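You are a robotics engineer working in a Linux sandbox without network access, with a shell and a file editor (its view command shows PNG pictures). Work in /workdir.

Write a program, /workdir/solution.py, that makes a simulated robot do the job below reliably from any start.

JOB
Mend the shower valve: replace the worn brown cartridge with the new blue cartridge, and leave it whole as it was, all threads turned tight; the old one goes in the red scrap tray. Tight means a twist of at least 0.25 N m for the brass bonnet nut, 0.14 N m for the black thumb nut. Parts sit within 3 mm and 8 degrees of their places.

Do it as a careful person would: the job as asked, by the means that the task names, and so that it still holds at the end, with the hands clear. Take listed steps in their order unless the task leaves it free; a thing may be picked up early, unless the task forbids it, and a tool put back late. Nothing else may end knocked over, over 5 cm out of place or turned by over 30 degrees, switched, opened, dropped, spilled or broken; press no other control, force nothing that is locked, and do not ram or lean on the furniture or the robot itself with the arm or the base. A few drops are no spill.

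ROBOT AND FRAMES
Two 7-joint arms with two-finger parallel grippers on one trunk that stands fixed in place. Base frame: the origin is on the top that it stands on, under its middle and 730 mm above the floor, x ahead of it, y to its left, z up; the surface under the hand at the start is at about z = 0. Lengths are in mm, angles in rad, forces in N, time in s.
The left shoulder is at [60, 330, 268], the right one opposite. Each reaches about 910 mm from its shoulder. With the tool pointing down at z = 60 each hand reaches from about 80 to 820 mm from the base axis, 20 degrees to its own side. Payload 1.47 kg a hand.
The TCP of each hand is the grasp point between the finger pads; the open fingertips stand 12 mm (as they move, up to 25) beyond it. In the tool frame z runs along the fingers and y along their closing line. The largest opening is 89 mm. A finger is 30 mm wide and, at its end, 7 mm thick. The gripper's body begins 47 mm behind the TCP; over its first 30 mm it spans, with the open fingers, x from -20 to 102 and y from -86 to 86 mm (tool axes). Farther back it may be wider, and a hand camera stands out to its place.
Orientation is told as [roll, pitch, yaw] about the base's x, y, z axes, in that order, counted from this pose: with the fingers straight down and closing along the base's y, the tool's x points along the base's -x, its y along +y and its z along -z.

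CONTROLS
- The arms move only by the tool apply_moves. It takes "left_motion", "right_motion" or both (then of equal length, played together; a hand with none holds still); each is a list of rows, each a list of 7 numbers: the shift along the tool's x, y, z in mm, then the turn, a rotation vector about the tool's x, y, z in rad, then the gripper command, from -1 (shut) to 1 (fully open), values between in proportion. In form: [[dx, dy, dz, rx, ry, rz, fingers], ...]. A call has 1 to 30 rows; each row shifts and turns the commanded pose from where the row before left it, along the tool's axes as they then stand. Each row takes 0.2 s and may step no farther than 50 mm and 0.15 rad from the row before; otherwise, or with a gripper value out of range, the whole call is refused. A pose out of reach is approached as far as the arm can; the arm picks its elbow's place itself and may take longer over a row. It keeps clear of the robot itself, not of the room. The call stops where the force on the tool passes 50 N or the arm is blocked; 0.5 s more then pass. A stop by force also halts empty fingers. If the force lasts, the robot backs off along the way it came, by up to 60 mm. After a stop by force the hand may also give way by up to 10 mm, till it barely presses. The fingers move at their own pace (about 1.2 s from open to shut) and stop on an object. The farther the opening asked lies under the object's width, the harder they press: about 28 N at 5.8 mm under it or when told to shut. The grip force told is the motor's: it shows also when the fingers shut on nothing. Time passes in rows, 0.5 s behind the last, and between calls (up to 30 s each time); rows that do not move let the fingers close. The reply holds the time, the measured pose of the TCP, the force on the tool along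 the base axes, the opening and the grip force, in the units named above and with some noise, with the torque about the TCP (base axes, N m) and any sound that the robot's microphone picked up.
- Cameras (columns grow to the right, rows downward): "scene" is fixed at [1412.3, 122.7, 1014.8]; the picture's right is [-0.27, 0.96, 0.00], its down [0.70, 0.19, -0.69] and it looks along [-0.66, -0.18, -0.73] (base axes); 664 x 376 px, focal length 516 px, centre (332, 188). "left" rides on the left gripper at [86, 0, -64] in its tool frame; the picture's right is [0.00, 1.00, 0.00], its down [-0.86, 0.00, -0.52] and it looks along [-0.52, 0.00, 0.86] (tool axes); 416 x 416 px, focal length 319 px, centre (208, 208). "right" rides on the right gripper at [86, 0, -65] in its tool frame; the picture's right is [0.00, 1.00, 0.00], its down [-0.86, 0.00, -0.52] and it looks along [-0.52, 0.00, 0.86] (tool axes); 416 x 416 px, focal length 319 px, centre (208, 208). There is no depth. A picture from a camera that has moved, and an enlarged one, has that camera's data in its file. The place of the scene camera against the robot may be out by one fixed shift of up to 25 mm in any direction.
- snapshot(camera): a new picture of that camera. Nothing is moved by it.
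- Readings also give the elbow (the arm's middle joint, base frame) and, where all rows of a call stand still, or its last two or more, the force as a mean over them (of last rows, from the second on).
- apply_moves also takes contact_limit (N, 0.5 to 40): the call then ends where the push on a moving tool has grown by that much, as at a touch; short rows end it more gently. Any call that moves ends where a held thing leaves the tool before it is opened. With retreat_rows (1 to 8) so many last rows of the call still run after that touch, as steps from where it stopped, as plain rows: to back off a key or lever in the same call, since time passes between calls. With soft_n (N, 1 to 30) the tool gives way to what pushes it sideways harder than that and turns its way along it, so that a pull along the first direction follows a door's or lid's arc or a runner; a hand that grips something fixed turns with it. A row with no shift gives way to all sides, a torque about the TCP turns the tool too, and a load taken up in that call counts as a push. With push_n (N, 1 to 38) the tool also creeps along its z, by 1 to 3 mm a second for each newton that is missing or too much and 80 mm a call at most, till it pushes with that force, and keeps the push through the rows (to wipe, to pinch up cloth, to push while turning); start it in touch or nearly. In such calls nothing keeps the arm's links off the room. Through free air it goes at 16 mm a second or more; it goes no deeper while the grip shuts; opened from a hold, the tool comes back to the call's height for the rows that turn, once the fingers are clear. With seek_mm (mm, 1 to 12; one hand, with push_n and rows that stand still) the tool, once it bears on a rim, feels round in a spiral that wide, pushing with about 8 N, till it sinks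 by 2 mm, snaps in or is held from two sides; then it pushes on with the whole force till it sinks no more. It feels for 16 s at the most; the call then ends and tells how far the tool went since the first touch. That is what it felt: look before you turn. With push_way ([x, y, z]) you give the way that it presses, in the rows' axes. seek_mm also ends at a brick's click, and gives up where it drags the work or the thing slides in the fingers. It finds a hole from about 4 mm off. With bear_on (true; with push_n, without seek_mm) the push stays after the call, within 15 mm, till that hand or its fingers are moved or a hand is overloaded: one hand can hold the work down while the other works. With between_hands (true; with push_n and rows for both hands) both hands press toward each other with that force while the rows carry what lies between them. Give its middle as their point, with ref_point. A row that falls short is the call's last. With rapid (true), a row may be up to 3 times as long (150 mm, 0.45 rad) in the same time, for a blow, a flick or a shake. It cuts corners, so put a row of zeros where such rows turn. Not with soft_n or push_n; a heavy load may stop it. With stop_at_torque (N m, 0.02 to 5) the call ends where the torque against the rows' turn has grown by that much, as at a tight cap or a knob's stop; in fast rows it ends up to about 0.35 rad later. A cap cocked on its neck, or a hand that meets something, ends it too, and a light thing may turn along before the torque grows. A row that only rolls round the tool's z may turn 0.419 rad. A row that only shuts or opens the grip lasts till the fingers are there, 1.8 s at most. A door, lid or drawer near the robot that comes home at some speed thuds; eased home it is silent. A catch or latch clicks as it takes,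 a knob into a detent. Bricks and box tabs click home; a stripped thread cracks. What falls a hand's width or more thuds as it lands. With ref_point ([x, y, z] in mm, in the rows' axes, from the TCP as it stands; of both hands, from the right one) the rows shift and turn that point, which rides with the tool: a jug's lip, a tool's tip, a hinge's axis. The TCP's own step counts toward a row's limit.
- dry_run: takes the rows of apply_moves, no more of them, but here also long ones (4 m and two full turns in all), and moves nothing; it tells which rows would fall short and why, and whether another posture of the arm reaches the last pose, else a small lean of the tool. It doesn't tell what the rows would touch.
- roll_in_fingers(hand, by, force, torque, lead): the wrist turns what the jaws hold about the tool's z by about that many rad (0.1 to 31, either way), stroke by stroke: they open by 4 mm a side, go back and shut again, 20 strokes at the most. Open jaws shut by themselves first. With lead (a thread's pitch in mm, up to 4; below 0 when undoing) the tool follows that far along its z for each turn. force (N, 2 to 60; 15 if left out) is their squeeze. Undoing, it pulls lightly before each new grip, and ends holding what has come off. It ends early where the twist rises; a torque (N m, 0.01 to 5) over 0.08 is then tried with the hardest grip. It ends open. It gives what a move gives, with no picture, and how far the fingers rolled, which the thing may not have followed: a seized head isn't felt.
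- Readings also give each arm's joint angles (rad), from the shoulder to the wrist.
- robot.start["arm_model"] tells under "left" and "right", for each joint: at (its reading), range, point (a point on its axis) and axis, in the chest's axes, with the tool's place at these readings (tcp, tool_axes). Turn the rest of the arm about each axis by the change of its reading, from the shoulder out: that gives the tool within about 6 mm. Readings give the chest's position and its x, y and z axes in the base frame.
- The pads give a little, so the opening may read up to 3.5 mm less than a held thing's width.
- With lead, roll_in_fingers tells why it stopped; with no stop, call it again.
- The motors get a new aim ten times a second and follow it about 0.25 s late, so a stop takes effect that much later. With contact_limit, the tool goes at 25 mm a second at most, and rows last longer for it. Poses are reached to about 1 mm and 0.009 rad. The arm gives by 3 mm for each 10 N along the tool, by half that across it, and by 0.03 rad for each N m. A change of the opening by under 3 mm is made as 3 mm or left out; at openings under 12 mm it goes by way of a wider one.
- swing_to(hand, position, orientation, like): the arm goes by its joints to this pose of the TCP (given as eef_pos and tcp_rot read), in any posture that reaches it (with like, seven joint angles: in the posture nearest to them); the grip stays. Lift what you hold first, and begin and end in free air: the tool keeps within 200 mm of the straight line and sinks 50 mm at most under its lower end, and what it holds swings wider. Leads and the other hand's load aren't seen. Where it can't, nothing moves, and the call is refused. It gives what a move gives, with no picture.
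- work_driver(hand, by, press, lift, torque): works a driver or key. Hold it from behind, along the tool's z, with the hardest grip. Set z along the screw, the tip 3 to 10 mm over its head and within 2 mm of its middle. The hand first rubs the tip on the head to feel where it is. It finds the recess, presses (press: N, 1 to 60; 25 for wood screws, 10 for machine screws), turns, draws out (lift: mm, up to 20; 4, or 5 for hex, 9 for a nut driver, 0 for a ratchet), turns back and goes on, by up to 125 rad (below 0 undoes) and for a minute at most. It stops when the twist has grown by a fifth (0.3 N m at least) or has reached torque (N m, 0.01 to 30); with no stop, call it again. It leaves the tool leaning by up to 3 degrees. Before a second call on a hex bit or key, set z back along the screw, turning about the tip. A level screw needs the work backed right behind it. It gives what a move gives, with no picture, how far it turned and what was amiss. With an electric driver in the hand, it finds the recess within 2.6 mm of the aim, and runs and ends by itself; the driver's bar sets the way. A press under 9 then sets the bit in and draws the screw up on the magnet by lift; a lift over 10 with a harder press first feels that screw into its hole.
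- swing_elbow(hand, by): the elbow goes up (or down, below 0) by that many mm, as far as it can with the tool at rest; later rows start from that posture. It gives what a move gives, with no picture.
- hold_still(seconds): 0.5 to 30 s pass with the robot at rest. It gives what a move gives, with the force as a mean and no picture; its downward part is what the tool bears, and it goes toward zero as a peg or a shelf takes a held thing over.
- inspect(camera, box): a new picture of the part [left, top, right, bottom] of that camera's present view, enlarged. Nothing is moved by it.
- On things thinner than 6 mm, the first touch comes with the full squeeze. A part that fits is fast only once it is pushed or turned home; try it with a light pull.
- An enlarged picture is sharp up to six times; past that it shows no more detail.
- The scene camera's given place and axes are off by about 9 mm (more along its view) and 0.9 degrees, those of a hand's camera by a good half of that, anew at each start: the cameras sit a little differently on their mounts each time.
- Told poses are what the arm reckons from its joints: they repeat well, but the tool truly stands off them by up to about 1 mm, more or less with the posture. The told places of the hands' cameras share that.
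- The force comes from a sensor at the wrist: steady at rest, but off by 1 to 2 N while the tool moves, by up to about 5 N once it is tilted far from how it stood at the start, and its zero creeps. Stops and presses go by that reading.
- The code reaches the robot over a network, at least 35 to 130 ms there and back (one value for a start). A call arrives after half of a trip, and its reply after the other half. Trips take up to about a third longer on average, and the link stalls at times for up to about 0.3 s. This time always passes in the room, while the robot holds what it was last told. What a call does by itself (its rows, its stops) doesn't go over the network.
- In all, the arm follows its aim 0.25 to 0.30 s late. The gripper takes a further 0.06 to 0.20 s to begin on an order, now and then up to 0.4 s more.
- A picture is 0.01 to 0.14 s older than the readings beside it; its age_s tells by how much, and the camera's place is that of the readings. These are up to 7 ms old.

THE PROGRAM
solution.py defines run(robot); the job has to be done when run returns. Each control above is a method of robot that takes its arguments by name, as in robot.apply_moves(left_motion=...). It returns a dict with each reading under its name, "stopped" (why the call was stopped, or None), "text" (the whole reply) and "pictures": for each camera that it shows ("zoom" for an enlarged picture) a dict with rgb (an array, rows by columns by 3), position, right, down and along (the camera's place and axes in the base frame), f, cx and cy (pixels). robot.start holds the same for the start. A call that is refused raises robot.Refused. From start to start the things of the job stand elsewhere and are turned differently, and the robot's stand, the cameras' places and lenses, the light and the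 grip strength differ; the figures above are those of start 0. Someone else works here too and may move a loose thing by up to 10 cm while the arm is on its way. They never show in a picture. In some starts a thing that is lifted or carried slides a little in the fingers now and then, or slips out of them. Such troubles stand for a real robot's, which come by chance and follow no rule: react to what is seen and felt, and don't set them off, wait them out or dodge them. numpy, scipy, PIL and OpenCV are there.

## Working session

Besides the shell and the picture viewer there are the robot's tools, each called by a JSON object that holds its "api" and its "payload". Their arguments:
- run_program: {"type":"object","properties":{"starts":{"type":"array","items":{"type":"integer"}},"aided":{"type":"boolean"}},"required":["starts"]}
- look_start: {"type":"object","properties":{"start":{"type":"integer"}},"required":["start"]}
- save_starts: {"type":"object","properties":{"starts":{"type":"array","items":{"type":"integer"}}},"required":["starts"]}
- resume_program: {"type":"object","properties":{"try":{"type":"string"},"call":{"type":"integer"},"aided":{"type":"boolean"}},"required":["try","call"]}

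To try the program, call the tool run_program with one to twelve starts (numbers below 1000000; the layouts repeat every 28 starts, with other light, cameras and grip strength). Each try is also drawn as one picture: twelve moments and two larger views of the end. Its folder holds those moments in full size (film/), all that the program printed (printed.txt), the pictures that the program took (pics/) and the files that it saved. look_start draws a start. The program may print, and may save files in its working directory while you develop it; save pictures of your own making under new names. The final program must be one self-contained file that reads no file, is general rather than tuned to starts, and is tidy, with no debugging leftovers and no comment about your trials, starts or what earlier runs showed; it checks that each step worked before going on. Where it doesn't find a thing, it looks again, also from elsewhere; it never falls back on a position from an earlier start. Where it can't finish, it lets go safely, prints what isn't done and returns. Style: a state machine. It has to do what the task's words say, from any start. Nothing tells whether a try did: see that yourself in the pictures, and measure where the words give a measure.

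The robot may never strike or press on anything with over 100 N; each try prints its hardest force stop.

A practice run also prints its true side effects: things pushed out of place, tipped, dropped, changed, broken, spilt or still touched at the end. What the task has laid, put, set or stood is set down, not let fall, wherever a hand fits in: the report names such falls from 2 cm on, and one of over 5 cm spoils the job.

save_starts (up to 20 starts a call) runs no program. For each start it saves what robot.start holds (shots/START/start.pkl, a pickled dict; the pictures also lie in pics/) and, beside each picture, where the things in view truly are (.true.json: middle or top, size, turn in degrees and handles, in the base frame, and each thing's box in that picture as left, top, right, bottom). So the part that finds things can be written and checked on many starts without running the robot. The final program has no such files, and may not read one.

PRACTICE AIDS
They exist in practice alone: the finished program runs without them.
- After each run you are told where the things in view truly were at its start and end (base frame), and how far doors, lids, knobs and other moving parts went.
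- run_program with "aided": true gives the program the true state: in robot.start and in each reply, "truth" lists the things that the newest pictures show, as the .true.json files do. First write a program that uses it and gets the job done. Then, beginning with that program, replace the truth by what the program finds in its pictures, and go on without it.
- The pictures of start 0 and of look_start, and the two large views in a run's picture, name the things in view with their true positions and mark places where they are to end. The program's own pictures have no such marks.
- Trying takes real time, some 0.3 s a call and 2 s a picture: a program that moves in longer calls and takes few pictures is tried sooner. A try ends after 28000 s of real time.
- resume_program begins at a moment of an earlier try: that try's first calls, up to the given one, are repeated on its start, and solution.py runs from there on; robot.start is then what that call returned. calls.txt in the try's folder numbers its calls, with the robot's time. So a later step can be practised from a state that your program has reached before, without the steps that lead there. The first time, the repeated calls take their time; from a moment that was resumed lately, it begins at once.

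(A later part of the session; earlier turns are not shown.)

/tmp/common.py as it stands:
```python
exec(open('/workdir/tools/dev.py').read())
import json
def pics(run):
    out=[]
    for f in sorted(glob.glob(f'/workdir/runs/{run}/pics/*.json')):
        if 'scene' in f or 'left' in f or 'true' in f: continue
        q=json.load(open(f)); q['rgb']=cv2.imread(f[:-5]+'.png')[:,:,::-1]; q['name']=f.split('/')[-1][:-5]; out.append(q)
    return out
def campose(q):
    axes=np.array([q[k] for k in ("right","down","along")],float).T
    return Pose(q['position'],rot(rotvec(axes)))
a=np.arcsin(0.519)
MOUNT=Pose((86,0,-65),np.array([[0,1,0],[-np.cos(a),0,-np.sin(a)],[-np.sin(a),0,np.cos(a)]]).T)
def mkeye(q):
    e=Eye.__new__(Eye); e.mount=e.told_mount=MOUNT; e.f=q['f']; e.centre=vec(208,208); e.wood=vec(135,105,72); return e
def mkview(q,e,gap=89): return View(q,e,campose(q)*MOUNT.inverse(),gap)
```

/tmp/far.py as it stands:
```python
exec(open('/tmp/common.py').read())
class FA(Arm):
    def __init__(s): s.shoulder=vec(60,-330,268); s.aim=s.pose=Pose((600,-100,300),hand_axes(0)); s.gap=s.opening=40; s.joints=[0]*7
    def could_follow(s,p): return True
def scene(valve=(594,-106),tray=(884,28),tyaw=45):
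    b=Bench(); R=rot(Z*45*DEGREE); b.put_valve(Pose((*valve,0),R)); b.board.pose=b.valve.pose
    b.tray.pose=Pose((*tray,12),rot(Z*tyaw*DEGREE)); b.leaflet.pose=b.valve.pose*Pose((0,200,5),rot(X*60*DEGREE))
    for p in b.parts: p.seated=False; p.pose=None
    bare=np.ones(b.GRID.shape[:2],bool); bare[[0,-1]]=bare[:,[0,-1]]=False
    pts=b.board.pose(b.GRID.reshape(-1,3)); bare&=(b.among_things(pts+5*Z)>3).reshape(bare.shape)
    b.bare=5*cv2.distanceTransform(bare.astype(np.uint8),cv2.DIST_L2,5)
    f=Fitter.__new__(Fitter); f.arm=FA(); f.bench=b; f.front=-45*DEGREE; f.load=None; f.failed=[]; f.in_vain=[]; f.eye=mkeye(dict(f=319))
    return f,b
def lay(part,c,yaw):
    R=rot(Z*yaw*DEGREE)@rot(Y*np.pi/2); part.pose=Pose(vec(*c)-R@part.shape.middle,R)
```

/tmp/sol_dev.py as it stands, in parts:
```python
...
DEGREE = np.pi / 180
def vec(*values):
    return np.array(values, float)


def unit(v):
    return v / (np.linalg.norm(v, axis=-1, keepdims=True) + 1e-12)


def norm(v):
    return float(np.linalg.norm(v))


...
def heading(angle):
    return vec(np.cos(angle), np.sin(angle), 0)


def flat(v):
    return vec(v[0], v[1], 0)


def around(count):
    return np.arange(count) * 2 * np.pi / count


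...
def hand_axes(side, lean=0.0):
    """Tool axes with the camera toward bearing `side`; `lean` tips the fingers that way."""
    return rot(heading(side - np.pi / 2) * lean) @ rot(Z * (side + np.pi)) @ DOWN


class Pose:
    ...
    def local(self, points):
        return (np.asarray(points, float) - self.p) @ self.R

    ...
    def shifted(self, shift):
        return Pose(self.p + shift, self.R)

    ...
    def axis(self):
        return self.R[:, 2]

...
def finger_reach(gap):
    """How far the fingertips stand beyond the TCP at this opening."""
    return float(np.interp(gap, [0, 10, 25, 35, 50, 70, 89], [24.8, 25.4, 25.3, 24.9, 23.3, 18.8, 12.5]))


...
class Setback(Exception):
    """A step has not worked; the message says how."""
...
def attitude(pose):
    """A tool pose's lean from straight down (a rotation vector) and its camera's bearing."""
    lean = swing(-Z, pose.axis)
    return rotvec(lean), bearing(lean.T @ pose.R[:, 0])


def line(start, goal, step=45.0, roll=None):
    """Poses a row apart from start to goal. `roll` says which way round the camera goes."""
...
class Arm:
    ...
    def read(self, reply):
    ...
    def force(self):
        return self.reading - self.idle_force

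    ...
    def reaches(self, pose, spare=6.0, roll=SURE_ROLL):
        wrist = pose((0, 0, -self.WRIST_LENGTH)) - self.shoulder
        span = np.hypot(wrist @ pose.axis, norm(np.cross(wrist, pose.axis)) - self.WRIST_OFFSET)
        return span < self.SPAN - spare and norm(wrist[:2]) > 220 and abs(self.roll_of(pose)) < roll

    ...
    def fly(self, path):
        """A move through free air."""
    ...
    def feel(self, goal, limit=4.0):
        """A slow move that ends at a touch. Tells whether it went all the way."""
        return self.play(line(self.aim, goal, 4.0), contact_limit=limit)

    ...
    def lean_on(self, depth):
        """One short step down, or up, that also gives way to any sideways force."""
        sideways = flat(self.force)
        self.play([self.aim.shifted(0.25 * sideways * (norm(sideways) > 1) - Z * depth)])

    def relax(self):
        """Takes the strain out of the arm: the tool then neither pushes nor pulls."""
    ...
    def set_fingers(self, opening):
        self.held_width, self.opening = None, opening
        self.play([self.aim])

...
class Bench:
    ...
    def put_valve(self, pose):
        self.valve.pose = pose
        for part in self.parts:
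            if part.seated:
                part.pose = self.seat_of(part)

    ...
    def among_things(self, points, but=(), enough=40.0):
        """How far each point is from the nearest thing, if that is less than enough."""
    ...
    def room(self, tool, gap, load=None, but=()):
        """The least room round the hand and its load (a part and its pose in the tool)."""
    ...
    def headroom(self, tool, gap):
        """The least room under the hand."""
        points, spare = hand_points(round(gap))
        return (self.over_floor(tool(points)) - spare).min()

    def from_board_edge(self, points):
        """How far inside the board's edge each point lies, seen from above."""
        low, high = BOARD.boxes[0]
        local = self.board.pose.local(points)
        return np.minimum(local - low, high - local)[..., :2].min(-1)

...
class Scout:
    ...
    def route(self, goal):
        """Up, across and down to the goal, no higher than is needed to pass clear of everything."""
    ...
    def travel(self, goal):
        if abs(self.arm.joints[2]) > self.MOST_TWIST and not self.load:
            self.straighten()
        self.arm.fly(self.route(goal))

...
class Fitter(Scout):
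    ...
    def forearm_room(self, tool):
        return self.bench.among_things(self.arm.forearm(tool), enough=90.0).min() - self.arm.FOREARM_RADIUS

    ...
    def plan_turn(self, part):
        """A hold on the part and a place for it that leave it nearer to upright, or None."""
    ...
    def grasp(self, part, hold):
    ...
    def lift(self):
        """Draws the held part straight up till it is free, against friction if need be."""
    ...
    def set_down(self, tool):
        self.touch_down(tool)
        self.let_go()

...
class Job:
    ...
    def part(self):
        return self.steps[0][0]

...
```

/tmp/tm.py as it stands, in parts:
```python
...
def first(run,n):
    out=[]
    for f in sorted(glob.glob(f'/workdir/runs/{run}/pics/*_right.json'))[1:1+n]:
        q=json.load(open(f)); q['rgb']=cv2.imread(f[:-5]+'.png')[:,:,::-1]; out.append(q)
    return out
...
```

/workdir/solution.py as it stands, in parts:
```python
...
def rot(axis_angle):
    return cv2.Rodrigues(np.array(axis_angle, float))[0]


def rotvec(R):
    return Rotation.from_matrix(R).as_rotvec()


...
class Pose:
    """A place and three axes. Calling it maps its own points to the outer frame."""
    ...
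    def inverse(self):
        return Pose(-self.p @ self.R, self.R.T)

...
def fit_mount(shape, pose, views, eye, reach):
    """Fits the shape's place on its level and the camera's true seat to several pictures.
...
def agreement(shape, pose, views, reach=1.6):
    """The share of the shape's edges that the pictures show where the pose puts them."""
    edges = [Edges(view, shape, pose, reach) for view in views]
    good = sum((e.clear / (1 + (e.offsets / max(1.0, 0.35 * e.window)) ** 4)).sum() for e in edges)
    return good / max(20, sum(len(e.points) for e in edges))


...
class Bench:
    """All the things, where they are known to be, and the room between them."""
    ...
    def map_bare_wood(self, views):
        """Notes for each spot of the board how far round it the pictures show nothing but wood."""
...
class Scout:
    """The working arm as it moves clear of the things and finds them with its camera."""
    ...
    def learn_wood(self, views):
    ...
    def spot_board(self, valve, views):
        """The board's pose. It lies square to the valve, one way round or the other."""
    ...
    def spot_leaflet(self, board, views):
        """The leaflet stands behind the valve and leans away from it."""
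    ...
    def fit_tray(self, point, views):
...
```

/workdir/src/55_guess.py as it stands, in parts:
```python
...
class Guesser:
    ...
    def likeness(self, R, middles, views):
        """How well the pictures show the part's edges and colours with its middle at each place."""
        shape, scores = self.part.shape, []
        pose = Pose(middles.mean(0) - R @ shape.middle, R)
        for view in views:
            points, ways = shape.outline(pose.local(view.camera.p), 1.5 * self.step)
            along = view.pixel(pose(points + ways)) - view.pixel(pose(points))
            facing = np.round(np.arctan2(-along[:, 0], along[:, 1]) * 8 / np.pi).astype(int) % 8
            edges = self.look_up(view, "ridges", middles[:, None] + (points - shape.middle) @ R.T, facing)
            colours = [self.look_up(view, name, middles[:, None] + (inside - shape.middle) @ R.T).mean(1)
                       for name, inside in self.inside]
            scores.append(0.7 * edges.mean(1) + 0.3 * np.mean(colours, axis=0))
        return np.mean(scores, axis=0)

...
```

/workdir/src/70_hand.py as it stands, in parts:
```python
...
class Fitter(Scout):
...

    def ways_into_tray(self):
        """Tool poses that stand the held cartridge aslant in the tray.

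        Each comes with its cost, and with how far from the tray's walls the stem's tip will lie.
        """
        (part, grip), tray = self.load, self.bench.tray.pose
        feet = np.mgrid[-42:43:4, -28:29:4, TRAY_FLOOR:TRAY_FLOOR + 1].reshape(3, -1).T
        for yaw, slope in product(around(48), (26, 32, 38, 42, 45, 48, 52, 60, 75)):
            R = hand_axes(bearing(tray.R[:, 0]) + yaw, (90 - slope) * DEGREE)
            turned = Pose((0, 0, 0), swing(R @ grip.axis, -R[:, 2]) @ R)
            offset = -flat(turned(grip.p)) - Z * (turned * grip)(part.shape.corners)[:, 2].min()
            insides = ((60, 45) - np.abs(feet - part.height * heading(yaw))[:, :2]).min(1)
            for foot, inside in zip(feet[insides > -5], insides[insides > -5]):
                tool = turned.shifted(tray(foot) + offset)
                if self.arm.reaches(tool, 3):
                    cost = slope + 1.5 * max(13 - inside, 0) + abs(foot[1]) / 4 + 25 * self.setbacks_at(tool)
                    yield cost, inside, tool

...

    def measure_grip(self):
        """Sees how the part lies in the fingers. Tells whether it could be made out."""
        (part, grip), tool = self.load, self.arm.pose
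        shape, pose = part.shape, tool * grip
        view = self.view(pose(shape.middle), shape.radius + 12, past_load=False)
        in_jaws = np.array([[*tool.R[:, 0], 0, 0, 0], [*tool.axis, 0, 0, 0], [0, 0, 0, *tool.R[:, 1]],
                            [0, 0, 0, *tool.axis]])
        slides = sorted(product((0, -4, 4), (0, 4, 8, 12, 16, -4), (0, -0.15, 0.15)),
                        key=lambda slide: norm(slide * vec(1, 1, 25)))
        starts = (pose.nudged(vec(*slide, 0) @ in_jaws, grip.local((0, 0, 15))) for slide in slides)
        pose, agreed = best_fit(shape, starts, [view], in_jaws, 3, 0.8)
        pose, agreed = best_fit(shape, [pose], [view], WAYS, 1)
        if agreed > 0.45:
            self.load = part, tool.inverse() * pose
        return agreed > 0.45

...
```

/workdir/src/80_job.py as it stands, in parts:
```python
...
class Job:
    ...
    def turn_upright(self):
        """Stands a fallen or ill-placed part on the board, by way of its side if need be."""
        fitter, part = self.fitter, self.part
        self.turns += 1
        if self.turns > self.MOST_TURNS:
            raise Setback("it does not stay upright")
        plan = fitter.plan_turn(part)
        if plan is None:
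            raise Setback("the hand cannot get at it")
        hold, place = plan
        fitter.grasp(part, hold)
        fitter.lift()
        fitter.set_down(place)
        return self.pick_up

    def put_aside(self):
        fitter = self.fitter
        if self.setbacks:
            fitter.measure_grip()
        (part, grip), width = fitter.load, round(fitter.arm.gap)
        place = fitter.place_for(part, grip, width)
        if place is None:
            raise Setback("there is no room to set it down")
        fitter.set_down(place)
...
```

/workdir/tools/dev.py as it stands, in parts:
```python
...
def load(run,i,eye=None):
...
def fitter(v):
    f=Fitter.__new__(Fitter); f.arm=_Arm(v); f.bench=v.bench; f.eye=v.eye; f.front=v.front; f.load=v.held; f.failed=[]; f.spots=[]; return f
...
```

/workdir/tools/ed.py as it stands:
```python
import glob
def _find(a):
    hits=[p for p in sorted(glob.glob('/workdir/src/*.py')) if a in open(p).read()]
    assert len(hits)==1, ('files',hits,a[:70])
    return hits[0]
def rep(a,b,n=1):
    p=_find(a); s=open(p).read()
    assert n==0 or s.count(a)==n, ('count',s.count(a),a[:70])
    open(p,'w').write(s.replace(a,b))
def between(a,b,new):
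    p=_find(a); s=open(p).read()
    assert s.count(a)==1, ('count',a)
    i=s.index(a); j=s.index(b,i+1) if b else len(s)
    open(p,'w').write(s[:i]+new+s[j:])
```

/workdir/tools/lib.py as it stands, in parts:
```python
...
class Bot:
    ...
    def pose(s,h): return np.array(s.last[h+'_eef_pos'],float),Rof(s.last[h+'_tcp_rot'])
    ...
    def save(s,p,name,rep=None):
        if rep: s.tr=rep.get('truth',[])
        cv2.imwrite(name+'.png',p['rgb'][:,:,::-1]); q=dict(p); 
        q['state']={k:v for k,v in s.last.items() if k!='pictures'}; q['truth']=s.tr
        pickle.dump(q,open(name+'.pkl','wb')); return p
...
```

```bash
cd /workdir && nproc && cat > /tmp/t2.py <<'E'
exec(open('/tmp/far.py').read())
from multiprocessing import Pool
def one(a):
    valve,tray,x,y=a
    n=ok=0
    for yaw in (45,225,0,90,135,180,270,315):
        f,b=scene(valve,tray); c=b.valve.pose((x,y,26))
        if b.from_board_edge(c)<0: c[2]=14
        lay(b.old,c,yaw)
        if b.among_things(b.old.pose(b.old.skin),[b.old]).min()<0: continue
        n+=1; ok+= f.plan_turn(b.old) is not None
    return f'{ok}/{n}'
xs=(130,170,210,250,290); ys=(40,0,-40,-80,-120,-160,-200)
for valve,tray in (((594,-106),(884,28)),((523,-106),(813,28))):
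    with Pool(4) as p: r=p.map(one,[(valve,tray,x,y) for y in ys for x in xs])
    print(valve,'tray local',scene(valve,tray)[1].valve.pose.local((*tray,0)))
    print('     ',*[f'{x:5d}' for x in xs])
    for i,y in enumerate(ys): print(f'{y:5d}',*[f'{v:>5s}' for v in r[i*5:i*5+5]])
E
time OMP_NUM_THREADS=1 timeout 570 python /tmp/t2.py; grep -h -E "tray" runs/0{29,30,31,35,36,37,39}_*/printed.txt | sort | uniq -c
```

```text
2
(594, -106) tray local [ 299.81 -110.31    0.  ]
        130   170   210   250   290
   40   3/3   8/8   8/8   8/8   8/8
    0   2/2   8/8   8/8   8/8   8/8
  -40   3/3   8/8   6/6   3/3   2/2
  -80   6/6   8/8   4/4   0/0   0/0
 -120   8/8   8/8   3/3   0/0   0/0
 -160   8/8   8/8   4/4   0/0   0/0
 -200   8/8   8/8   7/7   2/5   0/4
(523, -106) tray local [ 299.81 -110.31    0.  ]
        130   170   210   250   290
   40   3/3   8/8   8/8   8/8   8/8
    0   2/2   8/8   8/8   8/8   8/8
  -40   3/3   8/8   6/6   3/3   2/2
  -80   6/6   8/8   4/4   0/0   0/0
 -120   8/8   8/8   3/3   0/0   0/0
 -160   8/8   8/8   4/4   0/0   0/0
 -200   8/8   8/8   7/7   5/5   3/4
      3     tray share 0.39
      2     tray share 0.41
      3     tray share 0.42
      2     tray share 0.43
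      4     tray share 0.44
      5     tray share 0.45
      8     tray share 0.46
      8     tray share 0.47
     11     tray share 0.48
      6     tray share 0.49
      6     tray share 0.50
      8     tray share 0.51
      4     tray share 0.52
      4     tray share 0.53
      2     tray share 0.55
      1     tray share 0.56
      1     tray share 0.58
      3     tray share 0.60
      1     tray share 0.61
      4     tray share 0.62
      1     tray share 0.63
      4     tray share 0.64
      1     tray share 0.65
      5     tray share 0.66
      3     tray share 0.67
      2     tray share 0.68
      7     tray share 0.70
      4     tray share 0.71
      7     tray share 0.72
      6     tray share 0.73
      6     tray share 0.74
      8     tray share 0.75
      3     tray share 0.76
      8     tray share 0.77
      6     tray share 0.78
      8     tray share 0.79
      4     tray share 0.80
      4     tray share 0.81
      3     tray share 0.82
      4     tray share 0.83
      5     tray share 0.84
      6     tray share 0.85
     13     tray share 0.86
      9     tray share 0.87
      2     tray share 0.88
      2     tray share 0.89
      1     tray share 0.90
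      1     tray share 0.92
      1   fit_tray [557.93 149.46  27.  ] -> True cpu0.1
      1   fit_tray [560.33 155.27  27.  ] -> True cpu0.1
      1   fit_tray [560.46 150.7   27.  ] -> False cpu0.1
      1   fit_tray [560.63 149.12  27.  ] -> True cpu0.1
      1   fit_tray [560.78 153.48  27.  ] -> False cpu0.1
      1   fit_tray [561.26 153.46  27.  ] -> False cpu0.1
      1   fit_tray [561.28 152.92  27.  ] -> True cpu0.1
      1   fit_tray [562.4  152.96  27.  ] -> True cpu0.1
      1   fit_tray [566.21 151.01  30.  ] -> True cpu0.3
      1   fit_tray [566.55 150.25  30.  ] -> True cpu0.3
      1   fit_tray [566.62 147.08  30.  ] -> True cpu0.3
      1   fit_tray [566.64 146.69  30.  ] -> True cpu0.3
      1   fit_tray [567.51 149.39  30.  ] -> True cpu0.3
      1   fit_tray [620.66 276.45  30.  ] -> True cpu1.3
      1   fit_tray [620.9  272.04  27.  ] -> True cpu0.3
      1   fit_tray [621.09 272.89  27.  ] -> True cpu0.8
      1   fit_tray [621.92 270.56  27.  ] -> True cpu0.8
      1   fit_tray [622.25 274.21  30.  ] -> True cpu0.2
      1   fit_tray [624.06 276.12  27.  ] -> True cpu0.1
      1   fit_tray [626.25 271.86  27.  ] -> True cpu0.1
      1   fit_tray [658.98 162.72  30.  ] -> True cpu0.3
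      1   fit_tray [667.81 164.31  30.  ] -> True cpu0.3
      1   fit_tray [671.34 167.79  27.  ] -> True cpu0.1
      1   fit_tray [671.41 172.8   27.  ] -> True cpu0.1
      1   fit_tray [675.51 167.62  27.  ] -> True cpu0.1
      1   fit_tray [687.46 159.12  30.  ] -> True cpu0.3
      1   fit_tray [694.05 156.83  27.  ] -> True cpu0.1
      1   fit_tray [696.15 160.94  27.  ] -> True cpu0.1
      1   fit_tray [696.28 157.1   27.  ] -> True cpu0.1
      1   fit_tray [703.82 125.79  27.  ] -> True cpu0.9
      1   fit_tray [704.31  31.42  30.  ] -> True cpu0.3
      1   fit_tray [704.66 125.8   27.  ] -> True cpu0.6
      1   fit_tray [705.99 121.21  30.  ] -> True cpu0.3
      1   fit_tray [706.06  29.19  30.  ] -> True cpu0.7
      1   fit_tray [707.75 124.62  27.  ] -> True cpu0.1
      1   fit_tray [707.87  24.74  27.  ] -> True cpu0.9
      1   fit_tray [708.12 120.04  27.  ] -> True cpu0.8
      1   fit_tray [708.57 121.63  30.  ] -> True cpu0.3
      1   fit_tray [709.03  29.06  27.  ] -> True cpu0.1
      1   fit_tray [709.46  23.92  27.  ] -> True cpu0.8
      1   fit_tray [709.51 128.88  27.  ] -> True cpu0.1
      1   fit_tray [712.21  28.19  27.  ] -> True cpu0.1
      1   fit_tray [712.29  21.74  27.  ] -> True cpu0.3
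      1   fit_tray [774.74  51.79  30.  ] -> True cpu0.3
      1   fit_tray [775.91  56.77  30.  ] -> True cpu0.3
      1   fit_tray [775.94  55.81  30.  ] -> True cpu0.3
      1   fit_tray [776.88  61.67  27.  ] -> True cpu0.8
      1   fit_tray [778.9  63.3  27. ] -> True cpu0.1
      1   fit_tray [779.31  64.96  27.  ] -> True cpu0.9
      1   fit_tray [779.71  66.08  27.  ] -> True cpu0.1
      1   fit_tray [780.13  65.75  27.  ] -> True cpu0.1
      1   fit_tray [780.33  62.9   27.  ] -> True cpu0.8
      1   fit_tray [782.09  63.2   27.  ] -> True cpu0.1
      1   fit_tray [806.34  17.88  30.  ] -> True cpu0.6
      1   fit_tray [807.46  91.41  30.  ] -> True cpu0.3
      1   fit_tray [808.02  27.43  30.  ] -> True cpu1.2
      1   fit_tray [808.23  20.44  30.  ] -> True cpu0.2
      1   fit_tray [808.37  20.13  30.  ] -> True cpu0.3
      1   fit_tray [808.42  28.9   30.  ] -> True cpu0.3
      1   fit_tray [808.49  29.    30.  ] -> True cpu0.3
      1   fit_tray [808.52  28.95  30.  ] -> True cpu0.5
      1   fit_tray [808.8   19.71  30.  ] -> True cpu0.3
      1   fit_tray [808.98  27.92  30.  ] -> True cpu0.3
      1   fit_tray [808.99  25.84  30.  ] -> True cpu0.3
      1   fit_tray [808.99  28.82  30.  ] -> True cpu0.3
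      1   fit_tray [809.51  30.02  30.  ] -> True cpu1.1
      1   fit_tray [809.66  27.44  27.  ] -> True cpu1.0
      1   fit_tray [809.7   28.86  27.  ] -> True cpu0.3
      1   fit_tray [809.74  27.53  27.  ] -> True cpu0.1
      1   fit_tray [809.9  28.8  27. ] -> True cpu0.1
      1   fit_tray [809.95  29.24  30.  ] -> True cpu0.3
      1   fit_tray [809.98  26.33  27.  ] -> True cpu0.1
      1   fit_tray [810.02  18.39  30.  ] -> True cpu0.2
      1   fit_tray [810.07  21.    30.  ] -> True cpu0.3
      1   fit_tray [810.08  27.94  27.  ] -> True cpu0.8
      1   fit_tray [810.24  29.03  27.  ] -> True cpu0.8
      1   fit_tray [810.24  29.22  27.  ] -> True cpu0.8
      1   fit_tray [810.41  21.18  30.  ] -> True cpu0.2
      1   fit_tray [810.41  29.74  30.  ] -> True cpu1.8
      1   fit_tray [810.9   27.77  27.  ] -> True cpu0.1
      1   fit_tray [810.9   29.13  30.  ] -> True cpu0.3
      1   fit_tray [810.97  20.72  30.  ] -> True cpu0.3
      1   fit_tray [811.3  29.9  27. ] -> True cpu0.9
      1   fit_tray [811.6   28.31  27.  ] -> True cpu0.1
      1   fit_tray [811.61  26.99  27.  ] -> True cpu0.9
      1   fit_tray [811.65  31.7   27.  ] -> True cpu0.1
      1   fit_tray [811.87  26.97  27.  ] -> True cpu0.8
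      1   fit_tray [811.87  91.6   30.  ] -> True cpu0.3
      1   fit_tray [811.91  27.82  27.  ] -> True cpu0.8
      1   fit_tray [811.97  31.15  27.  ] -> True cpu0.1
      1   fit_tray [812.14  30.13  27.  ] -> True cpu0.1
      1   fit_tray [812.22  22.63  30.  ] -> True cpu0.3
      1   fit_tray [812.45  31.5   27.  ] -> True cpu0.1
      1   fit_tray [812.78  32.05  27.  ] -> True cpu0.1
      1   fit_tray [813.   102.79  27.  ] -> True cpu0.1
      1   fit_tray [813.04  31.29  27.  ] -> True cpu0.1
      1   fit_tray [813.05  32.37  27.  ] -> True cpu0.1
      1   fit_tray [813.07  24.73  27.  ] -> True cpu0.3
      1   fit_tray [813.09  32.06  27.  ] -> True cpu0.1
      1   fit_tray [813.24  28.21  27.  ] -> True cpu0.8
      1   fit_tray [813.33  32.52  27.  ] -> True cpu0.1
      1   fit_tray [813.44  24.95  27.  ] -> True cpu0.3
      1   fit_tray [813.5   32.99  27.  ] -> True cpu0.1
      1   fit_tray [813.56  28.72  27.  ] -> True cpu0.1
      1   fit_tray [813.79  31.29  27.  ] -> True cpu0.1
      1   fit_tray [814.25  28.7   27.  ] -> True cpu0.1
      1   fit_tray [814.28  28.16  27.  ] -> True cpu0.1
      1   fit_tray [814.46  30.23  27.  ] -> True cpu0.1
      1   fit_tray [814.48 100.74  27.  ] -> True cpu0.1
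      1   fit_tray [814.55  27.18  27.  ] -> True cpu0.8
      1   fit_tray [814.77  32.47  27.  ] -> True cpu0.1
      1   fit_tray [814.82  30.16  27.  ] -> True cpu0.1
      1   fit_tray [814.82  99.87  27.  ] -> True cpu0.1
      1   fit_tray [814.83  30.21  27.  ] -> True cpu0.1
      1   fit_tray [815.    31.15  27.  ] -> True cpu0.1
      1   fit_tray [815.19  30.18  27.  ] -> True cpu0.1
      1   fit_tray [815.2   32.14  27.  ] -> True cpu0.1
      1   fit_tray [815.24  30.13  27.  ] -> True cpu0.1
      1   fit_tray [815.31  98.13  27.  ] -> True cpu0.1
      1   fit_tray [815.36  30.99  27.  ] -> True cpu0.1
      1   fit_tray [815.43  29.96  27.  ] -> True cpu0.1
      1   fit_tray [815.56  97.72  27.  ] -> True cpu0.1
      1   fit_tray [815.94  29.02  27.  ] -> True cpu0.8
      1   fit_tray [816.26  29.7   27.  ] -> True cpu0.1
      1   fit_tray [816.26  30.73  27.  ] -> True cpu0.7
      1   fit_tray [816.49  29.85  27.  ] -> True cpu0.1
      1   fit_tray [816.62  31.19  27.  ] -> True cpu0.1
      1   fit_tray [816.65  27.66  27.  ] -> True cpu0.1
      1   fit_tray [816.78  28.12  27.  ] -> True cpu0.1
      1   fit_tray [816.86  29.14  27.  ] -> True cpu0.1
      1   fit_tray [817.03  28.03  27.  ] -> True cpu0.1
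      1   fit_tray [876.34  29.59  30.  ] -> True cpu1.1
      1   fit_tray [877.81  30.09  30.  ] -> True cpu0.5
      1   fit_tray [878.16  28.58  30.  ] -> True cpu0.3
      1   fit_tray [878.17  28.31  30.  ] -> True cpu0.3
      1   fit_tray [879.32  30.03  30.  ] -> True cpu0.2
      1   fit_tray [879.72  29.55  30.  ] -> True cpu0.3
      1   fit_tray [880.31  28.14  30.  ] -> True cpu0.3
      1   fit_tray [880.65  30.55  30.  ] -> True cpu0.3
      1   fit_tray [880.91  29.42  30.  ] -> True cpu0.2
      1   fit_tray [881.05  28.42  27.  ] -> True cpu0.8
      1   fit_tray [881.24  26.18  27.  ] -> True cpu0.8
      1   fit_tray [881.4   27.48  30.  ] -> True cpu0.3
      1   fit_tray [881.88  30.18  27.  ] -> True cpu0.8
      1   fit_tray [882.21  25.81  27.  ] -> True cpu0.1
      1   fit_tray [882.34  29.47  27.  ] -> True cpu0.1
      1   fit_tray [882.67  31.05  27.  ] -> True cpu0.1
      1   fit_tray [882.87  31.3   27.  ] -> True cpu0.1
      1   fit_tray [883.17  31.08  27.  ] -> True cpu0.1
      1   fit_tray [883.24  28.43  27.  ] -> True cpu0.1
      1   fit_tray [883.67  29.82  30.  ] -> True cpu0.2
      1   fit_tray [883.75  32.86  27.  ] -> True cpu0.1
      1   fit_tray [883.79  29.08  30.  ] -> True cpu1.8
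      1   fit_tray [883.93  28.3   27.  ] -> True cpu0.9
      1   fit_tray [884.21  31.71  27.  ] -> True cpu0.1
      1   fit_tray [884.47  30.1   27.  ] -> True cpu0.1
      1   fit_tray [884.5   31.67  27.  ] -> True cpu0.1
      1   fit_tray [884.8   30.14  27.  ] -> True cpu0.1
      1   fit_tray [885.35  30.    27.  ] -> True cpu0.1
      1   fit_tray [885.42  31.87  27.  ] -> True cpu0.1
      1   fit_tray [885.83  30.01  27.  ] -> True cpu0.1
      1   fit_tray [885.91  30.99  27.  ] -> True cpu0.1
      1   fit_tray [885.95  31.73  27.  ] -> True cpu0.1
      1   fit_tray [886.    29.37  27.  ] -> True cpu0.3
      1   fit_tray [886.02  31.12  27.  ] -> True cpu0.1
      1   fit_tray [886.36  29.46  27.  ] -> True cpu0.1
      1   fit_tray [886.47  30.79  27.  ] -> True cpu0.1
      1   fit_tray [886.65  27.98  27.  ] -> True cpu0.3
      1   fit_tray [886.66  27.77  27.  ] -> True cpu0.1
      1   fit_tray [886.67  29.9   27.  ] -> True cpu0.1
      1   fit_tray [886.79  28.25  27.  ] -> True cpu0.1
      1   fit_tray [888.3   30.52  27.  ] -> True cpu0.8
      1   place_in_tray -> P[567.84 116.76  63.45] tilt116.1@129 yaw128.6 cpu0.5
      1   place_in_tray -> P[568.15 117.68  63.63] tilt116.6@128 yaw128.2 cpu0.6
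      1   place_in_tray -> P[613.38 241.76  67.69] tilt121.9@102 yaw102.1 cpu0.5
      1   place_in_tray -> P[618.26 239.45  63.29] tilt116.3@102 yaw102.0 cpu0.4
      1   place_in_tray -> P[671.72 134.1   62.67] tilt116.6@65 yaw64.9 cpu0.6
      1   place_in_tray -> P[687.9  142.44  74.56] tilt128.1@98 yaw98.3 cpu0.6
      1   place_in_tray -> P[700.42  14.75  85.9 ] tilt142.3@-1 yaw-1.2 cpu0.8
      1   place_in_tray -> P[704.66  27.2   83.44] tilt138.6@-42 yaw-41.6 cpu0.8
      1   place_in_tray -> P[709.8   91.3   69.13] tilt122.2@93 yaw92.7 cpu0.5
      1   place_in_tray -> P[713.82  90.61  68.52] tilt122.5@92 yaw92.2 cpu0.5
      1   place_in_tray -> P[777.15  27.69  61.8 ] tilt116.4@65 yaw64.8 cpu0.6
      1   place_in_tray -> P[779.9   39.72  62.58] tilt116.2@75 yaw74.9 cpu0.5
      1   place_in_tray -> P[780.41  39.43  63.18] tilt116.6@75 yaw74.9 cpu0.5
      1   place_in_tray -> P[803.72  19.73  76.15] tilt128.3@65 yaw64.9 cpu0.5
      1   place_in_tray -> P[807.6   -4.14  62.72] tilt116.4@76 yaw75.3 cpu0.5
      1   place_in_tray -> P[808.95  -2.1   64.47] tilt116.2@75 yaw75.2 cpu0.5
      1   place_in_tray -> P[809.21   0.91  63.98] tilt116.6@75 yaw74.8 cpu0.5
      1   place_in_tray -> P[809.84  -2.48  63.33] tilt116.4@75 yaw75.0 cpu0.6
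      1   place_in_tray -> P[809.98  -0.67  58.07] tilt115.0@75 yaw75.0 cpu0.5
      1   place_in_tray -> P[810.    -1.36  62.37] tilt116.1@75 yaw75.2 cpu0.5
      1   place_in_tray -> P[810.33  -0.9   61.14] tilt115.8@75 yaw75.2 cpu0.5
      1   place_in_tray -> P[810.48  -0.83  62.15] tilt116.4@75 yaw74.9 cpu0.5
      1   place_in_tray -> P[810.55  -0.7   60.46] tilt115.9@75 yaw75.1 cpu0.6
      1   place_in_tray -> P[810.65  -0.77  62.91] tilt116.1@75 yaw75.2 cpu0.5
      1   place_in_tray -> P[810.68  -0.45  62.44] tilt116.1@75 yaw75.0 cpu0.5
      1   place_in_tray -> P[810.81   0.6   62.02] tilt115.9@75 yaw75.1 cpu0.5
      1   place_in_tray -> P[810.96  -1.41  63.1 ] tilt116.2@75 yaw75.1 cpu0.5
      1   place_in_tray -> P[811.31  77.38  68.15] tilt122.4@65 yaw65.0 cpu0.5
      1   place_in_tray -> P[811.9   -2.22  62.55] tilt116.3@75 yaw74.7 cpu0.5
      1   place_in_tray -> P[811.92  -1.52  62.99] tilt116.2@75 yaw75.3 cpu0.5
      1   place_in_tray -> P[811.96   0.08  63.11] tilt116.4@75 yaw75.0 cpu0.5
      1   place_in_tray -> P[812.14   0.58  63.74] tilt116.6@75 yaw74.9 cpu0.5
      1   place_in_tray -> P[813.28  -1.98  62.37] tilt116.1@75 yaw74.8 cpu0.5
      1   place_in_tray -> P[813.65   1.91  62.37] tilt116.2@75 yaw75.0 cpu0.5
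      1   place_in_tray -> P[815.4   67.27  63.24] tilt116.5@65 yaw65.0 cpu0.5
      1   place_in_tray -> P[841.91  16.62  77.66] tilt132.2@-5 yaw-5.0 cpu0.5
      1   place_in_tray -> P[841.99  14.41  77.7 ] tilt132.2@-5 yaw-5.2 cpu0.6
      1   place_in_tray -> P[847.43  29.63  80.48] tilt135.5@15 yaw15.2 cpu0.5
      1   place_in_tray -> P[847.57  32.55  80.21] tilt135.5@15 yaw15.1 cpu0.5
      1   place_in_tray -> P[847.73  30.85  80.73] tilt135.2@15 yaw15.0 cpu0.5
      1   place_in_tray -> P[847.84  32.66  80.57] tilt135.4@15 yaw15.1 cpu0.5
      1   place_in_tray -> P[848.65  30.65  81.63] tilt135.4@15 yaw15.2 cpu0.5
      1   place_in_tray -> P[849.19  22.05  77.96] tilt132.1@5 yaw5.2 cpu0.6
      1   place_in_tray -> P[849.4   24.71  76.8 ] tilt132.0@5 yaw5.0 cpu0.5
      1   place_in_tray -> P[850.05  24.36  77.07] tilt132.4@5 yaw5.2 cpu0.5
      1   place_in_tray -> P[850.32  23.48  77.  ] tilt132.1@5 yaw5.0 cpu0.5
      1   place_in_tray -> P[851.33  23.06  78.07] tilt132.1@5 yaw5.0 cpu0.6
     19   tray_is_filled -> True cpu0.1
     29   tray_is_filled -> True cpu0.2
      4   tray_is_filled -> True cpu0.3
      1   tray_is_filled -> True cpu0.4
      1   tray_is_filled -> True cpu0.7
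      5   tray_is_filled -> True cpu0.8
      9   tray_is_filled -> True cpu0.9
      3   tray_is_filled -> True cpu1.0
     47   tray_is_under_hand -> True cpu0.0
      1 == check_tray [worn cartridge] call 181 t725 wall1649
      1 == check_tray [worn cartridge] call 182 t728 wall1886
      1 == check_tray [worn cartridge] call 183 t713 wall1573
      1 == check_tray [worn cartridge] call 183 t727 wall1832
      1 == check_tray [worn cartridge] call 184 t716 wall1854
      1 == check_tray [worn cartridge] call 184 t717 wall1868
      1 == check_tray [worn cartridge] call 184 t722 wall1577
      1 == check_tray [worn cartridge] call 184 t723 wall1881
      1 == check_tray [worn cartridge] call 185 t715 wall1585
      1 == check_tray [worn cartridge] call 185 t717 wall1821
      1 == check_tray [worn cartridge] call 185 t722 wall1587
      1 == check_tray [worn cartridge] call 186 t713 wall1820
      1 == check_tray [worn cartridge] call 186 t715 wall1608
      1 == check_tray [worn cartridge] call 186 t729 wall1882
      1 == check_tray [worn cartridge] call 187 t707 wall1578
      1 == check_tray [worn cartridge] call 187 t716 wall1867
      1 == check_tray [worn cartridge] call 187 t717 wall1861
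      1 == check_tray [worn cartridge] call 187 t726 wall1824
      1 == check_tray [worn cartridge] call 187 t734 wall1883
      1 == check_tray [worn cartridge] call 188 t714 wall1814
      1 == check_tray [worn cartridge] call 189 t726 wall1857
      1 == check_tray [worn cartridge] call 189 t739 wall1925
      1 == check_tray [worn cartridge] call 190 t728 wall1909
      1 == check_tray [worn cartridge] call 190 t734 wall1870
      1 == check_tray [worn cartridge] call 191 t724 wall1607
      1 == check_tray [worn cartridge] call 193 t791 wall1800
      1 == check_tray [worn cartridge] call 194 t709 wall1851
      1 == check_tray [worn cartridge] call 194 t733 wall1898
      1 == check_tray [worn cartridge] call 195 t754 wall1883
      1 == check_tray [worn cartridge] call 196 t754 wall1879
      1 == check_tray [worn cartridge] call 215 t790 wall2005
      1 == check_tray [worn cartridge] call 218 t776 wall1958
      1 == check_tray [worn cartridge] call 218 t800 wall1737
      1 == check_tray [worn cartridge] call 223 t781 wall1742
      1 == check_tray [worn cartridge] call 229 t705 wall1607
      1 == check_tray [worn cartridge] call 231 t734 wall1697
      1 == check_tray [worn cartridge] call 233 t705 wall1621
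      1 == check_tray [worn cartridge] call 233 t726 wall1667
      1 == check_tray [worn cartridge] call 234 t730 wall1696
      1 == check_tray [worn cartridge] call 234 t738 wall1739
      1 == check_tray [worn cartridge] call 235 t734 wall1653
      1 == check_tray [worn cartridge] call 236 t748 wall1696
      1 == check_tray [worn cartridge] call 236 t858 wall1833
      1 == check_tray [worn cartridge] call 238 t712 wall1647
      1 == check_tray [worn cartridge] call 238 t735 wall1676
      1 == check_tray [worn cartridge] call 239 t722 wall1648
      1 == check_tray [worn cartridge] call 240 t747 wall1691
      1 check_tray, worn cartridge: the tray is not to be made out
real	3m11.937s
user	5m56.367s
sys	0m0.367s
```

```bash
cd /workdir && cat > /tmp/t3.py <<'E'
exec(open('/tmp/far.py').read())
from multiprocessing import Pool
def one(a):
    c,yaw,back,side,extra,whole=a
    f,b=scene(); 
    if whole:
        for p in b.parts: p.seated = p is not b.old
        b.put_valve(b.valve.pose)
    if extra: b.old.waists=b.old.waists+[(12,28)]
    lay(b.old,vec(*c)-back*heading(yaw*DEGREE)+side*heading(135*DEGREE),yaw)
    p=f.plan_turn(b.old)
    return '  -  ' if p is None else 'w%2d  '%p[0].width
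backs=(0,15,30,45,60); sides=(0,10,20)
for c,yaw in (((845,83,26),47),((850,97,26),55)):
  for extra,whole in ((0,0),(1,0),(1,1)):
    with Pool(2) as p: r=p.map(one,[(c,yaw,bk,sd,extra,whole) for sd in sides for bk in backs])
    print(c,'extra',extra,'whole',whole)
    for i,sd in enumerate(sides): print(f'{sd:5d}',*r[i*5:i*5+5])
E
time OMP_NUM_THREADS=1 timeout 570 python /tmp/t3.py; tail -3 runs/039_start108/calls.txt; tail -3 runs/036_start101/calls.txt; grep -n -m3 -A0 "" runs/036_start101/calls.txt
```

```text
(845, 83, 26) extra 0 whole 0
    0   -     -   w28   w28   w28  
   10   -     -   w28   w28   w28  
   20   -     -   w28   w28   w28  
(845, 83, 26) extra 1 whole 0
    0   -   w28   w28   w28   w28  
   10   -   w28   w28   w28   w28  
   20   -   w28   w28   w28   w28  
(845, 83, 26) extra 1 whole 1
    0   -     -     -   w28   w28  
   10   -     -     -   w28   w28  
   20   -     -   w28   w28   w28  
(850, 97, 26) extra 0 whole 0
    0   -     -     -     -   w28  
   10   -     -     -   w28   w28  
   20   -     -     -   w28   w28  
(850, 97, 26) extra 1 whole 0
    0   -     -     -   w28   w28  
   10   -     -   w28   w28   w28  
   20   -     -   w28   w28   w28  
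(850, 97, 26) extra 1 whole 1
    0   -     -     -     -     -  
   10   -     -     -     -   w28  
   20   -     -     -     -   w28  
807 2061.8 s apply_moves
808 2062.0 s inspect
809 2068.9 s apply_moves
502 1232.8 s apply_moves
503 1232.9 s inspect
504 1239.3 s apply_moves
1:1 4.2 s apply_moves
2:2 5.2 s apply_moves
3:3 9.9 s apply_moves
real	0m26.442s
user	0m49.922s
sys	0m0.242s
```

```bash
cd /workdir && cat tools/rec.sh | head -20; cat tools/lg.sh; ls runs | sed 's/_start.*//' | sort | uniq -c | tr '\n' ' '; echo; ls runs | grep -v -E '^0[0-9]+_start[0-9]+$' | head; cp -r src src_bak_039; cp solution.py out/solution_039.py
cat > /tmp/t4.py <<'E'
exec(open('/tmp/far.py').read())
import pickle
for run in ('039_start108','036_start101'):
    P=pics(run); e=mkeye(P[0]); b=Bench()
    views=[mkview(q,e) for q in P[1:9]]; print([q['name'] for q in P[1:9]])
    pose=Pose((594,-106,0),rot(Z*45*DEGREE))
    pose=fit_mount(b.face,pose,views[:5],e,16); pose=fit_mount(b.face,pose,views,e,5)
    print(fmt(pose),e.mount.p,agreement(b.face,pose,views[5:]))
    s=Scout.__new__(Scout); s.bench=b; s.eye=e; s.arm=FA()
    b.put_valve(pose); s.learn_wood(views[:5]); board=s.spot_board(pose,views[1:5]); b.put_valve(Pose(pose.p,board.R)); s.spot_leaflet(board,views[:5]); b.board.pose=board
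    s.fit_tray(vec(884,28,27),views[:5]); b.map_bare_wood(views[:5])
    d=MOUNT.inverse()*e.mount
    T=lambda p:(p.p.round(4).tolist(),rotvec(p.R).round(6).tolist())
    pickle.dump(dict(d=T(d),wood=e.wood.tolist(),valve=T(b.valve.pose),board=T(board),leaflet=T(b.leaflet.pose),tray=T(b.tray.pose),bare=(b.bare>0)),open(f'/tmp/state_{run}.pkl','wb'))
    print(fmt(b.leaflet.pose),fmt(b.tray.pose),fmt(board))
E
python /tmp/t4.py; grep -n -E "snapshot" runs/039_start108/calls.txt | sed -n 9,14p; awk '$2>690 && $2<800' runs/036_start101/calls.txt | tr '\n' ';'
```

```text
#!/bin/bash
# rec.sh run from to part-regex : recovery log without plain moves
W=3000 /workdir/tools/lg.sh $1 "$2" "$3" | awk -v P="$4" '
/ v[0-9]+ T / { n=split($0,a,";"); o=""; for(i=1;i<=n;i++) if (a[i] ~ P) { x=a[i]; sub(/.* T /,"",x); o=o x }; if (o!=last && o!="") {print "   " $1 " T" o; last=o}; next }
/^ #[0-9]+ t[0-9]+ apply/ { if ($0 !~ /TOUCH|thud|left the|blocked|reach|stopped|r[0-9]+:/) next }
/examine .* None/ {ne++; next}
{ if (ne) {print "   (" ne " examine None)"; ne=0}; print }' | cut -c1-${W:-200}
#!/bin/bash
# lg.sh run from to
sed -e 's/the force on the tool changed by as much.*/TOUCH/' -e 's/stopped in row//' -e 's/(right hand)://' -e 's/ hardest press of base, trunk or arm so far:/ HP/' -e 's/stops so far:/ST/' -e 's/ j7 [-0-9.]*//' -e 's/ cpu0\..//' -e 's/tilt0.0@0 //' -e 's/  */ /g' /workdir/runs/$1/printed.txt | sed -n "/$2/,/${3:-END}/p" | cut -c1-${W:-220}
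      1 003       1 004       1 005       1 006       1 007       1 008       1 009       1 010       1 011       1 012       4 013       1 014       1 015       1 016       1 017       5 018       1 019       2 020       4 021      12 022      12 023       1 024      12 025       1 026      12 027       3 028      12 029      12 030      12 031       1 032       1 033       1 034      12 035      12 036      12 037      12 039 
['009_right', '012_right', '016_right', '018_right', '022_right', '024_right', '027_right', '029_right']
P[ 593.27 -105.79    0.  ] tilt0.0@0 yaw45.1 [ 78.22  -2.37 -58.12] 0.695412797331842
P[477.81  19.54   6.03] tilt60.0@-41 yaw49.3 P[883.73  32.48  12.  ] tilt0.0@0 yaw45.0 P[ 593.34 -105.48    0.  ] tilt0.0@0 yaw45.1
['008_right', '011_right', '013_right', '016_right', '018_right', '021_right', '023_right', '027_right']
P[ 594.66 -107.43    0.  ] tilt0.0@0 yaw44.9 [ 83.05   0.91 -65.53] 0.7829325679149893
P[454.67  22.01   5.49] tilt60.2@-47 yaw42.9 P[884.96  29.29  12.  ] tilt0.0@0 yaw44.9 P[ 593.96 -107.65    0.  ] tilt0.0@0 yaw44.9
241:241 741.5 s snapshot
245:245 750.6 s snapshot
248:248 755.4 s snapshot
250:250 758.5 s snapshot
273:273 810.3 s snapshot
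275:275 813.5 s snapshot
211 690.1 s apply_moves;212 690.9 s apply_moves;213 691.7 s apply_moves;214 693.4 s apply_moves;215 694.3 s apply_moves;216 695.2 s apply_moves;217 696.0 s apply_moves;218 696.8 s apply_moves;219 697.6 s apply_moves;220 698.7 s apply_moves;221 701.8 s apply_moves;222 703.0 s apply_moves;223 705.8 s apply_moves;224 707.3 s apply_moves;225 707.4 s inspect;226 714.9 s apply_moves;227 716.4 s apply_moves;228 717.2 s apply_moves;229 717.3 s snapshot;230 720.4 s apply_moves;231 720.5 s snapshot;232 723.6 s apply_moves;233 723.6 s snapshot;234 726.8 s apply_moves;235 726.9 s snapshot;236 733.4 s apply_moves;237 734.3 s apply_moves;238 734.3 s inspect;239 737.8 s apply_moves;240 737.9 s inspect;241 741.3 s apply_moves;242 742.1 s apply_moves;243 742.2 s inspect;244 749.9 s apply_moves;245 752.1 s swing_to;246 755.7 s apply_moves;247 755.8 s inspect;248 759.2 s apply_moves;249 760.0 s apply_moves;250 760.1 s inspect;251 763.6 s apply_moves;252 764.4 s apply_moves;253 764.5 s inspect;254 770.1 s apply_moves;255 770.2 s inspect;256 773.7 s apply_moves;257 773.7 s inspect;258 777.2 s apply_moves;259 777.3 s inspect;260 782.3 s apply_moves;261 782.4 s snapshot;262 785.4 s apply_moves;263 786.2 s apply_moves;264 786.3 s snapshot;265 789.4 s apply_moves;266 789.5 s snapshot;267 792.6 s apply_moves;268 792.7 s snapshot;269 797.6 s apply_moves;270 797.7 s inspect;
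```

```bash
cd /workdir && python - <<'E'
exec(open('/workdir/tools/ed.py').read())
rep('''    def ways_into_tray(self):''','''    def touches(self, part):
        """Tool poses with the edge of the shut fingertips on top of a lying part, the handiest first."""
        height, width = max(part.waists, key=lambda waist: waist[1])
        tools = []
        for share, side, lean in product((1, 0.6, 0.3), around(24), np.arange(15, 66, 10) * DEGREE):
            R = hand_axes(side, lean)
            if abs(heading(side) @ part.pose.axis) > 0.6:
                top = part.pose((0, 0, share * height)) + Z * width / 2
                tools += [Pose(top - R @ (-14, 0, finger_reach(0) - 1), R)]
        return sorted(filter(self.arm.reaches, tools), key=self.dislike)

    def plan_drag(self, part):
        """A touch on a lying round part and a shift along its axis to where it can be pinched, or None."""
        arm, bench, lying = self.arm, self.bench, part.pose
        if not part.round or abs(lying.axis[2]) > 0.5:
            return None
        for length in (40, -40, 70, -70, 100, -100):
            shift = length * unit(flat(lying.axis))
            steps = np.outer(np.linspace(0, 1, 8), shift)
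            if min(bench.among_things(lying(part.skin) + step, [part]).min() for step in steps) < -4:
                continue
            clear = (tool for tool in self.touches(part)
                     if arm.reaches(tool.shifted(40 * Z)) and bench.headroom(tool, 0) > 3
                     and all(arm.reaches(drawn) and self.forearm_room(drawn) > 5 and bench.room(drawn, 0, but=[part]) > 1
                             for drawn in map(tool.shifted, steps)))
            tool = next((tool for tool in islice(clear, 6)
                         if arm.could_follow(self.route(tool.shifted(25 * Z)) + [tool, tool.shifted(shift)])), None)
            part.pose = lying.shifted(0.8 * shift)
            helps = tool is not None and self.plan_turn(part) is not None
            part.pose = lying
            if helps:
                return tool, shift
        return None

    def ways_into_tray(self):''')
rep('''    def measure_grip(self):''','''    def drag(self, part, tool, shift):
        """Draws a part over the board with a light press of the fingertips."""
        arm = self.arm
        self.failed.append(tool)
        arm.set_fingers(0)
        self.travel(tool.shifted(25 * Z))
        if arm.feel(tool.shifted(-8 * Z), 3) or arm.pose.p[2] > tool.p[2] + 8:
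            raise Setback("the fingertips did not come down on it")
        for _ in range(6):
            if arm.force[2] < 6:
                arm.lean_on(1)
        arm.feel(arm.aim.shifted(shift), 18)
        part.pose = part.pose.shifted(flat(arm.pose.p - tool.p))
        arm.relax()
        arm.fly(line(arm.aim, arm.aim.shifted(40 * Z), 10))

    def measure_grip(self):''')
rep('''        if plan is None:
            raise Setback("the hand cannot get at it")
        hold, place = plan
        fitter.grasp(part, hold)
        fitter.lift()
        fitter.set_down(place)
        return self.pick_up
''','''        if plan is None:
            return self.draw_out
        hold, place = plan
        fitter.grasp(part, hold)
        fitter.lift()
        fitter.set_down(place)
        return self.pick_up

    def draw_out(self):
        """Draws a fallen part to where the hand can get at it."""
        plan = self.fitter.plan_drag(self.part)
        if plan is None:
            raise Setback("the hand cannot get at it")
        self.fitter.drag(self.part, *plan)
        return self.pick_up
''')
rep('''            scores.append(0.7 * edges.mean(1) + 0.3 * np.mean(colours, axis=0))''','''            scores.append(0.7 * edges.sum(1) / max(len(points), 1) + 0.3 * np.mean(colours, axis=0))''')
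E
cat > /tmp/t5.py <<'E'
exec(open('/tmp/far.py').read())
for whole in (0,1):
  for c,yaw in (((845,83,26),47),((850,97,26),55),((860,110,26),30),((830,69,26),227)):
    f,b=scene(); 
    if whole:
        for p in b.parts: p.seated = p is not b.old
        b.put_valve(b.valve.pose)
    lay(b.old,c,yaw); t=time.process_time(); p=f.plan_drag(b.old)
    print(whole,c,yaw,None if p is None else (p[0].p,np.degrees(attitude(p[0])[1]).round(),np.degrees(norm(attitude(p[0])[0])).round(),p[1],f.forearm_room(p[0]).round()),'%.1f s'%(time.process_time()-t), 'turn',f.plan_turn(b.old) is not None)
E
python /tmp/t5.py
```

```text
0 (845, 83, 26) 47 (array([811.4 ,  54.4 ,  66.73]), np.float64(-0.0), np.float64(45.0), array([-27.28, -29.25,  -0.  ]), np.float64(20.0)) 0.9 s turn False
0 (850, 97, 26) 55 None 0.3 s turn False
0 (860, 110, 26) 30 None 0.2 s turn False
0 (830, 69, 26) 227 None 0.1 s turn True
1 (845, 83, 26) 47 None 0.6 s turn False
1 (850, 97, 26) 55 None 0.3 s turn False
1 (860, 110, 26) 30 None 0.2 s turn False
1 (830, 69, 26) 227 None 0.2 s turn False
```

```bash
cd /workdir && cat > /tmp/t6.py <<'E'
exec(open('/tmp/far.py').read())
import pickle
for run,c,yaw in (('039_start108',(845,83,26),47),('036_start101',(850,97,26),55)):
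    S=pickle.load(open(f'/tmp/state_{run}.pkl','rb'))
    f,b=scene(); b.leaflet.pose=Pose(S['leaflet'][0],rot(S['leaflet'][1])); lay(b.old,c,yaw); part=b.old; arm=f.arm
    for h in (28,17,8):
      print(run,'h',h)
      for lean in (15,25,35,45,55,65):
        row=[]
        for side in range(-15,106,15):
            R=hand_axes(side*DEGREE,lean*DEGREE); top=part.pose((0,0,h))+14*Z; t=Pose(top-R@(-14,0,finger_reach(0)-1),R)
            row.append('   .   ' if not arm.reaches(t) else '%3d/%3d'%(f.forearm_room(t),f.forearm_room(t.shifted(-60*part.pose.axis))))
        if any('/' in r for r in row): print(lean,*row)
E
python /tmp/t6.py; python - <<'E'
from PIL import Image
import glob
fs=sorted(glob.glob('/workdir/runs/036_start101/pics/*_zoom.png'))[-3:]+sorted(glob.glob('/workdir/runs/039_start108/pics/*_zoom.png'))[-3:]
W=Image.new('RGB',(1800,300))
for i,f in enumerate(fs): W.paste(Image.open(f).convert('RGB').resize((300,300)),(300*i,0))
W.save('/workdir/out/b.png')
E
```

```text
039_start108 h 28
45    .       .      3/  8   0/  2    .       .       .       .       .   
55    .     23/ 19 -10/  0 -23/ -9 -28/-21    .       .       .       .   
65    .     18/  7 -24/-28 -24/-20 -26/-24 -22/-27    .       .       .   
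039_start108 h 17
45    .       .      3/ 10   0/  1   7/  9    .       .       .       .   
55    .     21/ 19  -7/  0 -17/-12 -27/-22  -8/ -5    .       .       .   
65    .     15/  7 -27/-21 -26/-14 -18/-27 -23/-27    .       .       .   
039_start108 h 8
45    .     19/ 27   3/  8   0/  0   7/  9    .       .       .       .   
55    .     20/ 19  -3/  0 -11/-14 -20/-24  -3/ -5    .       .       .   
65  38/ 38  13/  8 -30/-17 -27/-10 -18/-29 -25/-26    .       .       .   
036_start101 h 28
55    .       .     -7/  0 -24/ -9 -28/-18    .       .       .       .   
65    .     21/  5 -17/-32 -20/-30 -31/-23    .       .       .       .   
036_start101 h 17
45    .       .       .      0/  0    .       .       .       .       .   
55    .     25/ 19  -8/  0 -23/-13 -28/-20    .       .       .       .   
65    .     19/  1 -22/-32 -22/-27 -26/-26 -22/-26    .       .       .   
036_start101 h 8
45    .       .      3/  6   0/  2   7/  9    .       .       .       .   
55    .     22/ 19  -8/ -1 -20/-16 -27/-21  -9/ -3    .       .       .   
65    .     17/  0 -25/-30 -25/-23 -21/-29 -24/-25    .       .       .   
```

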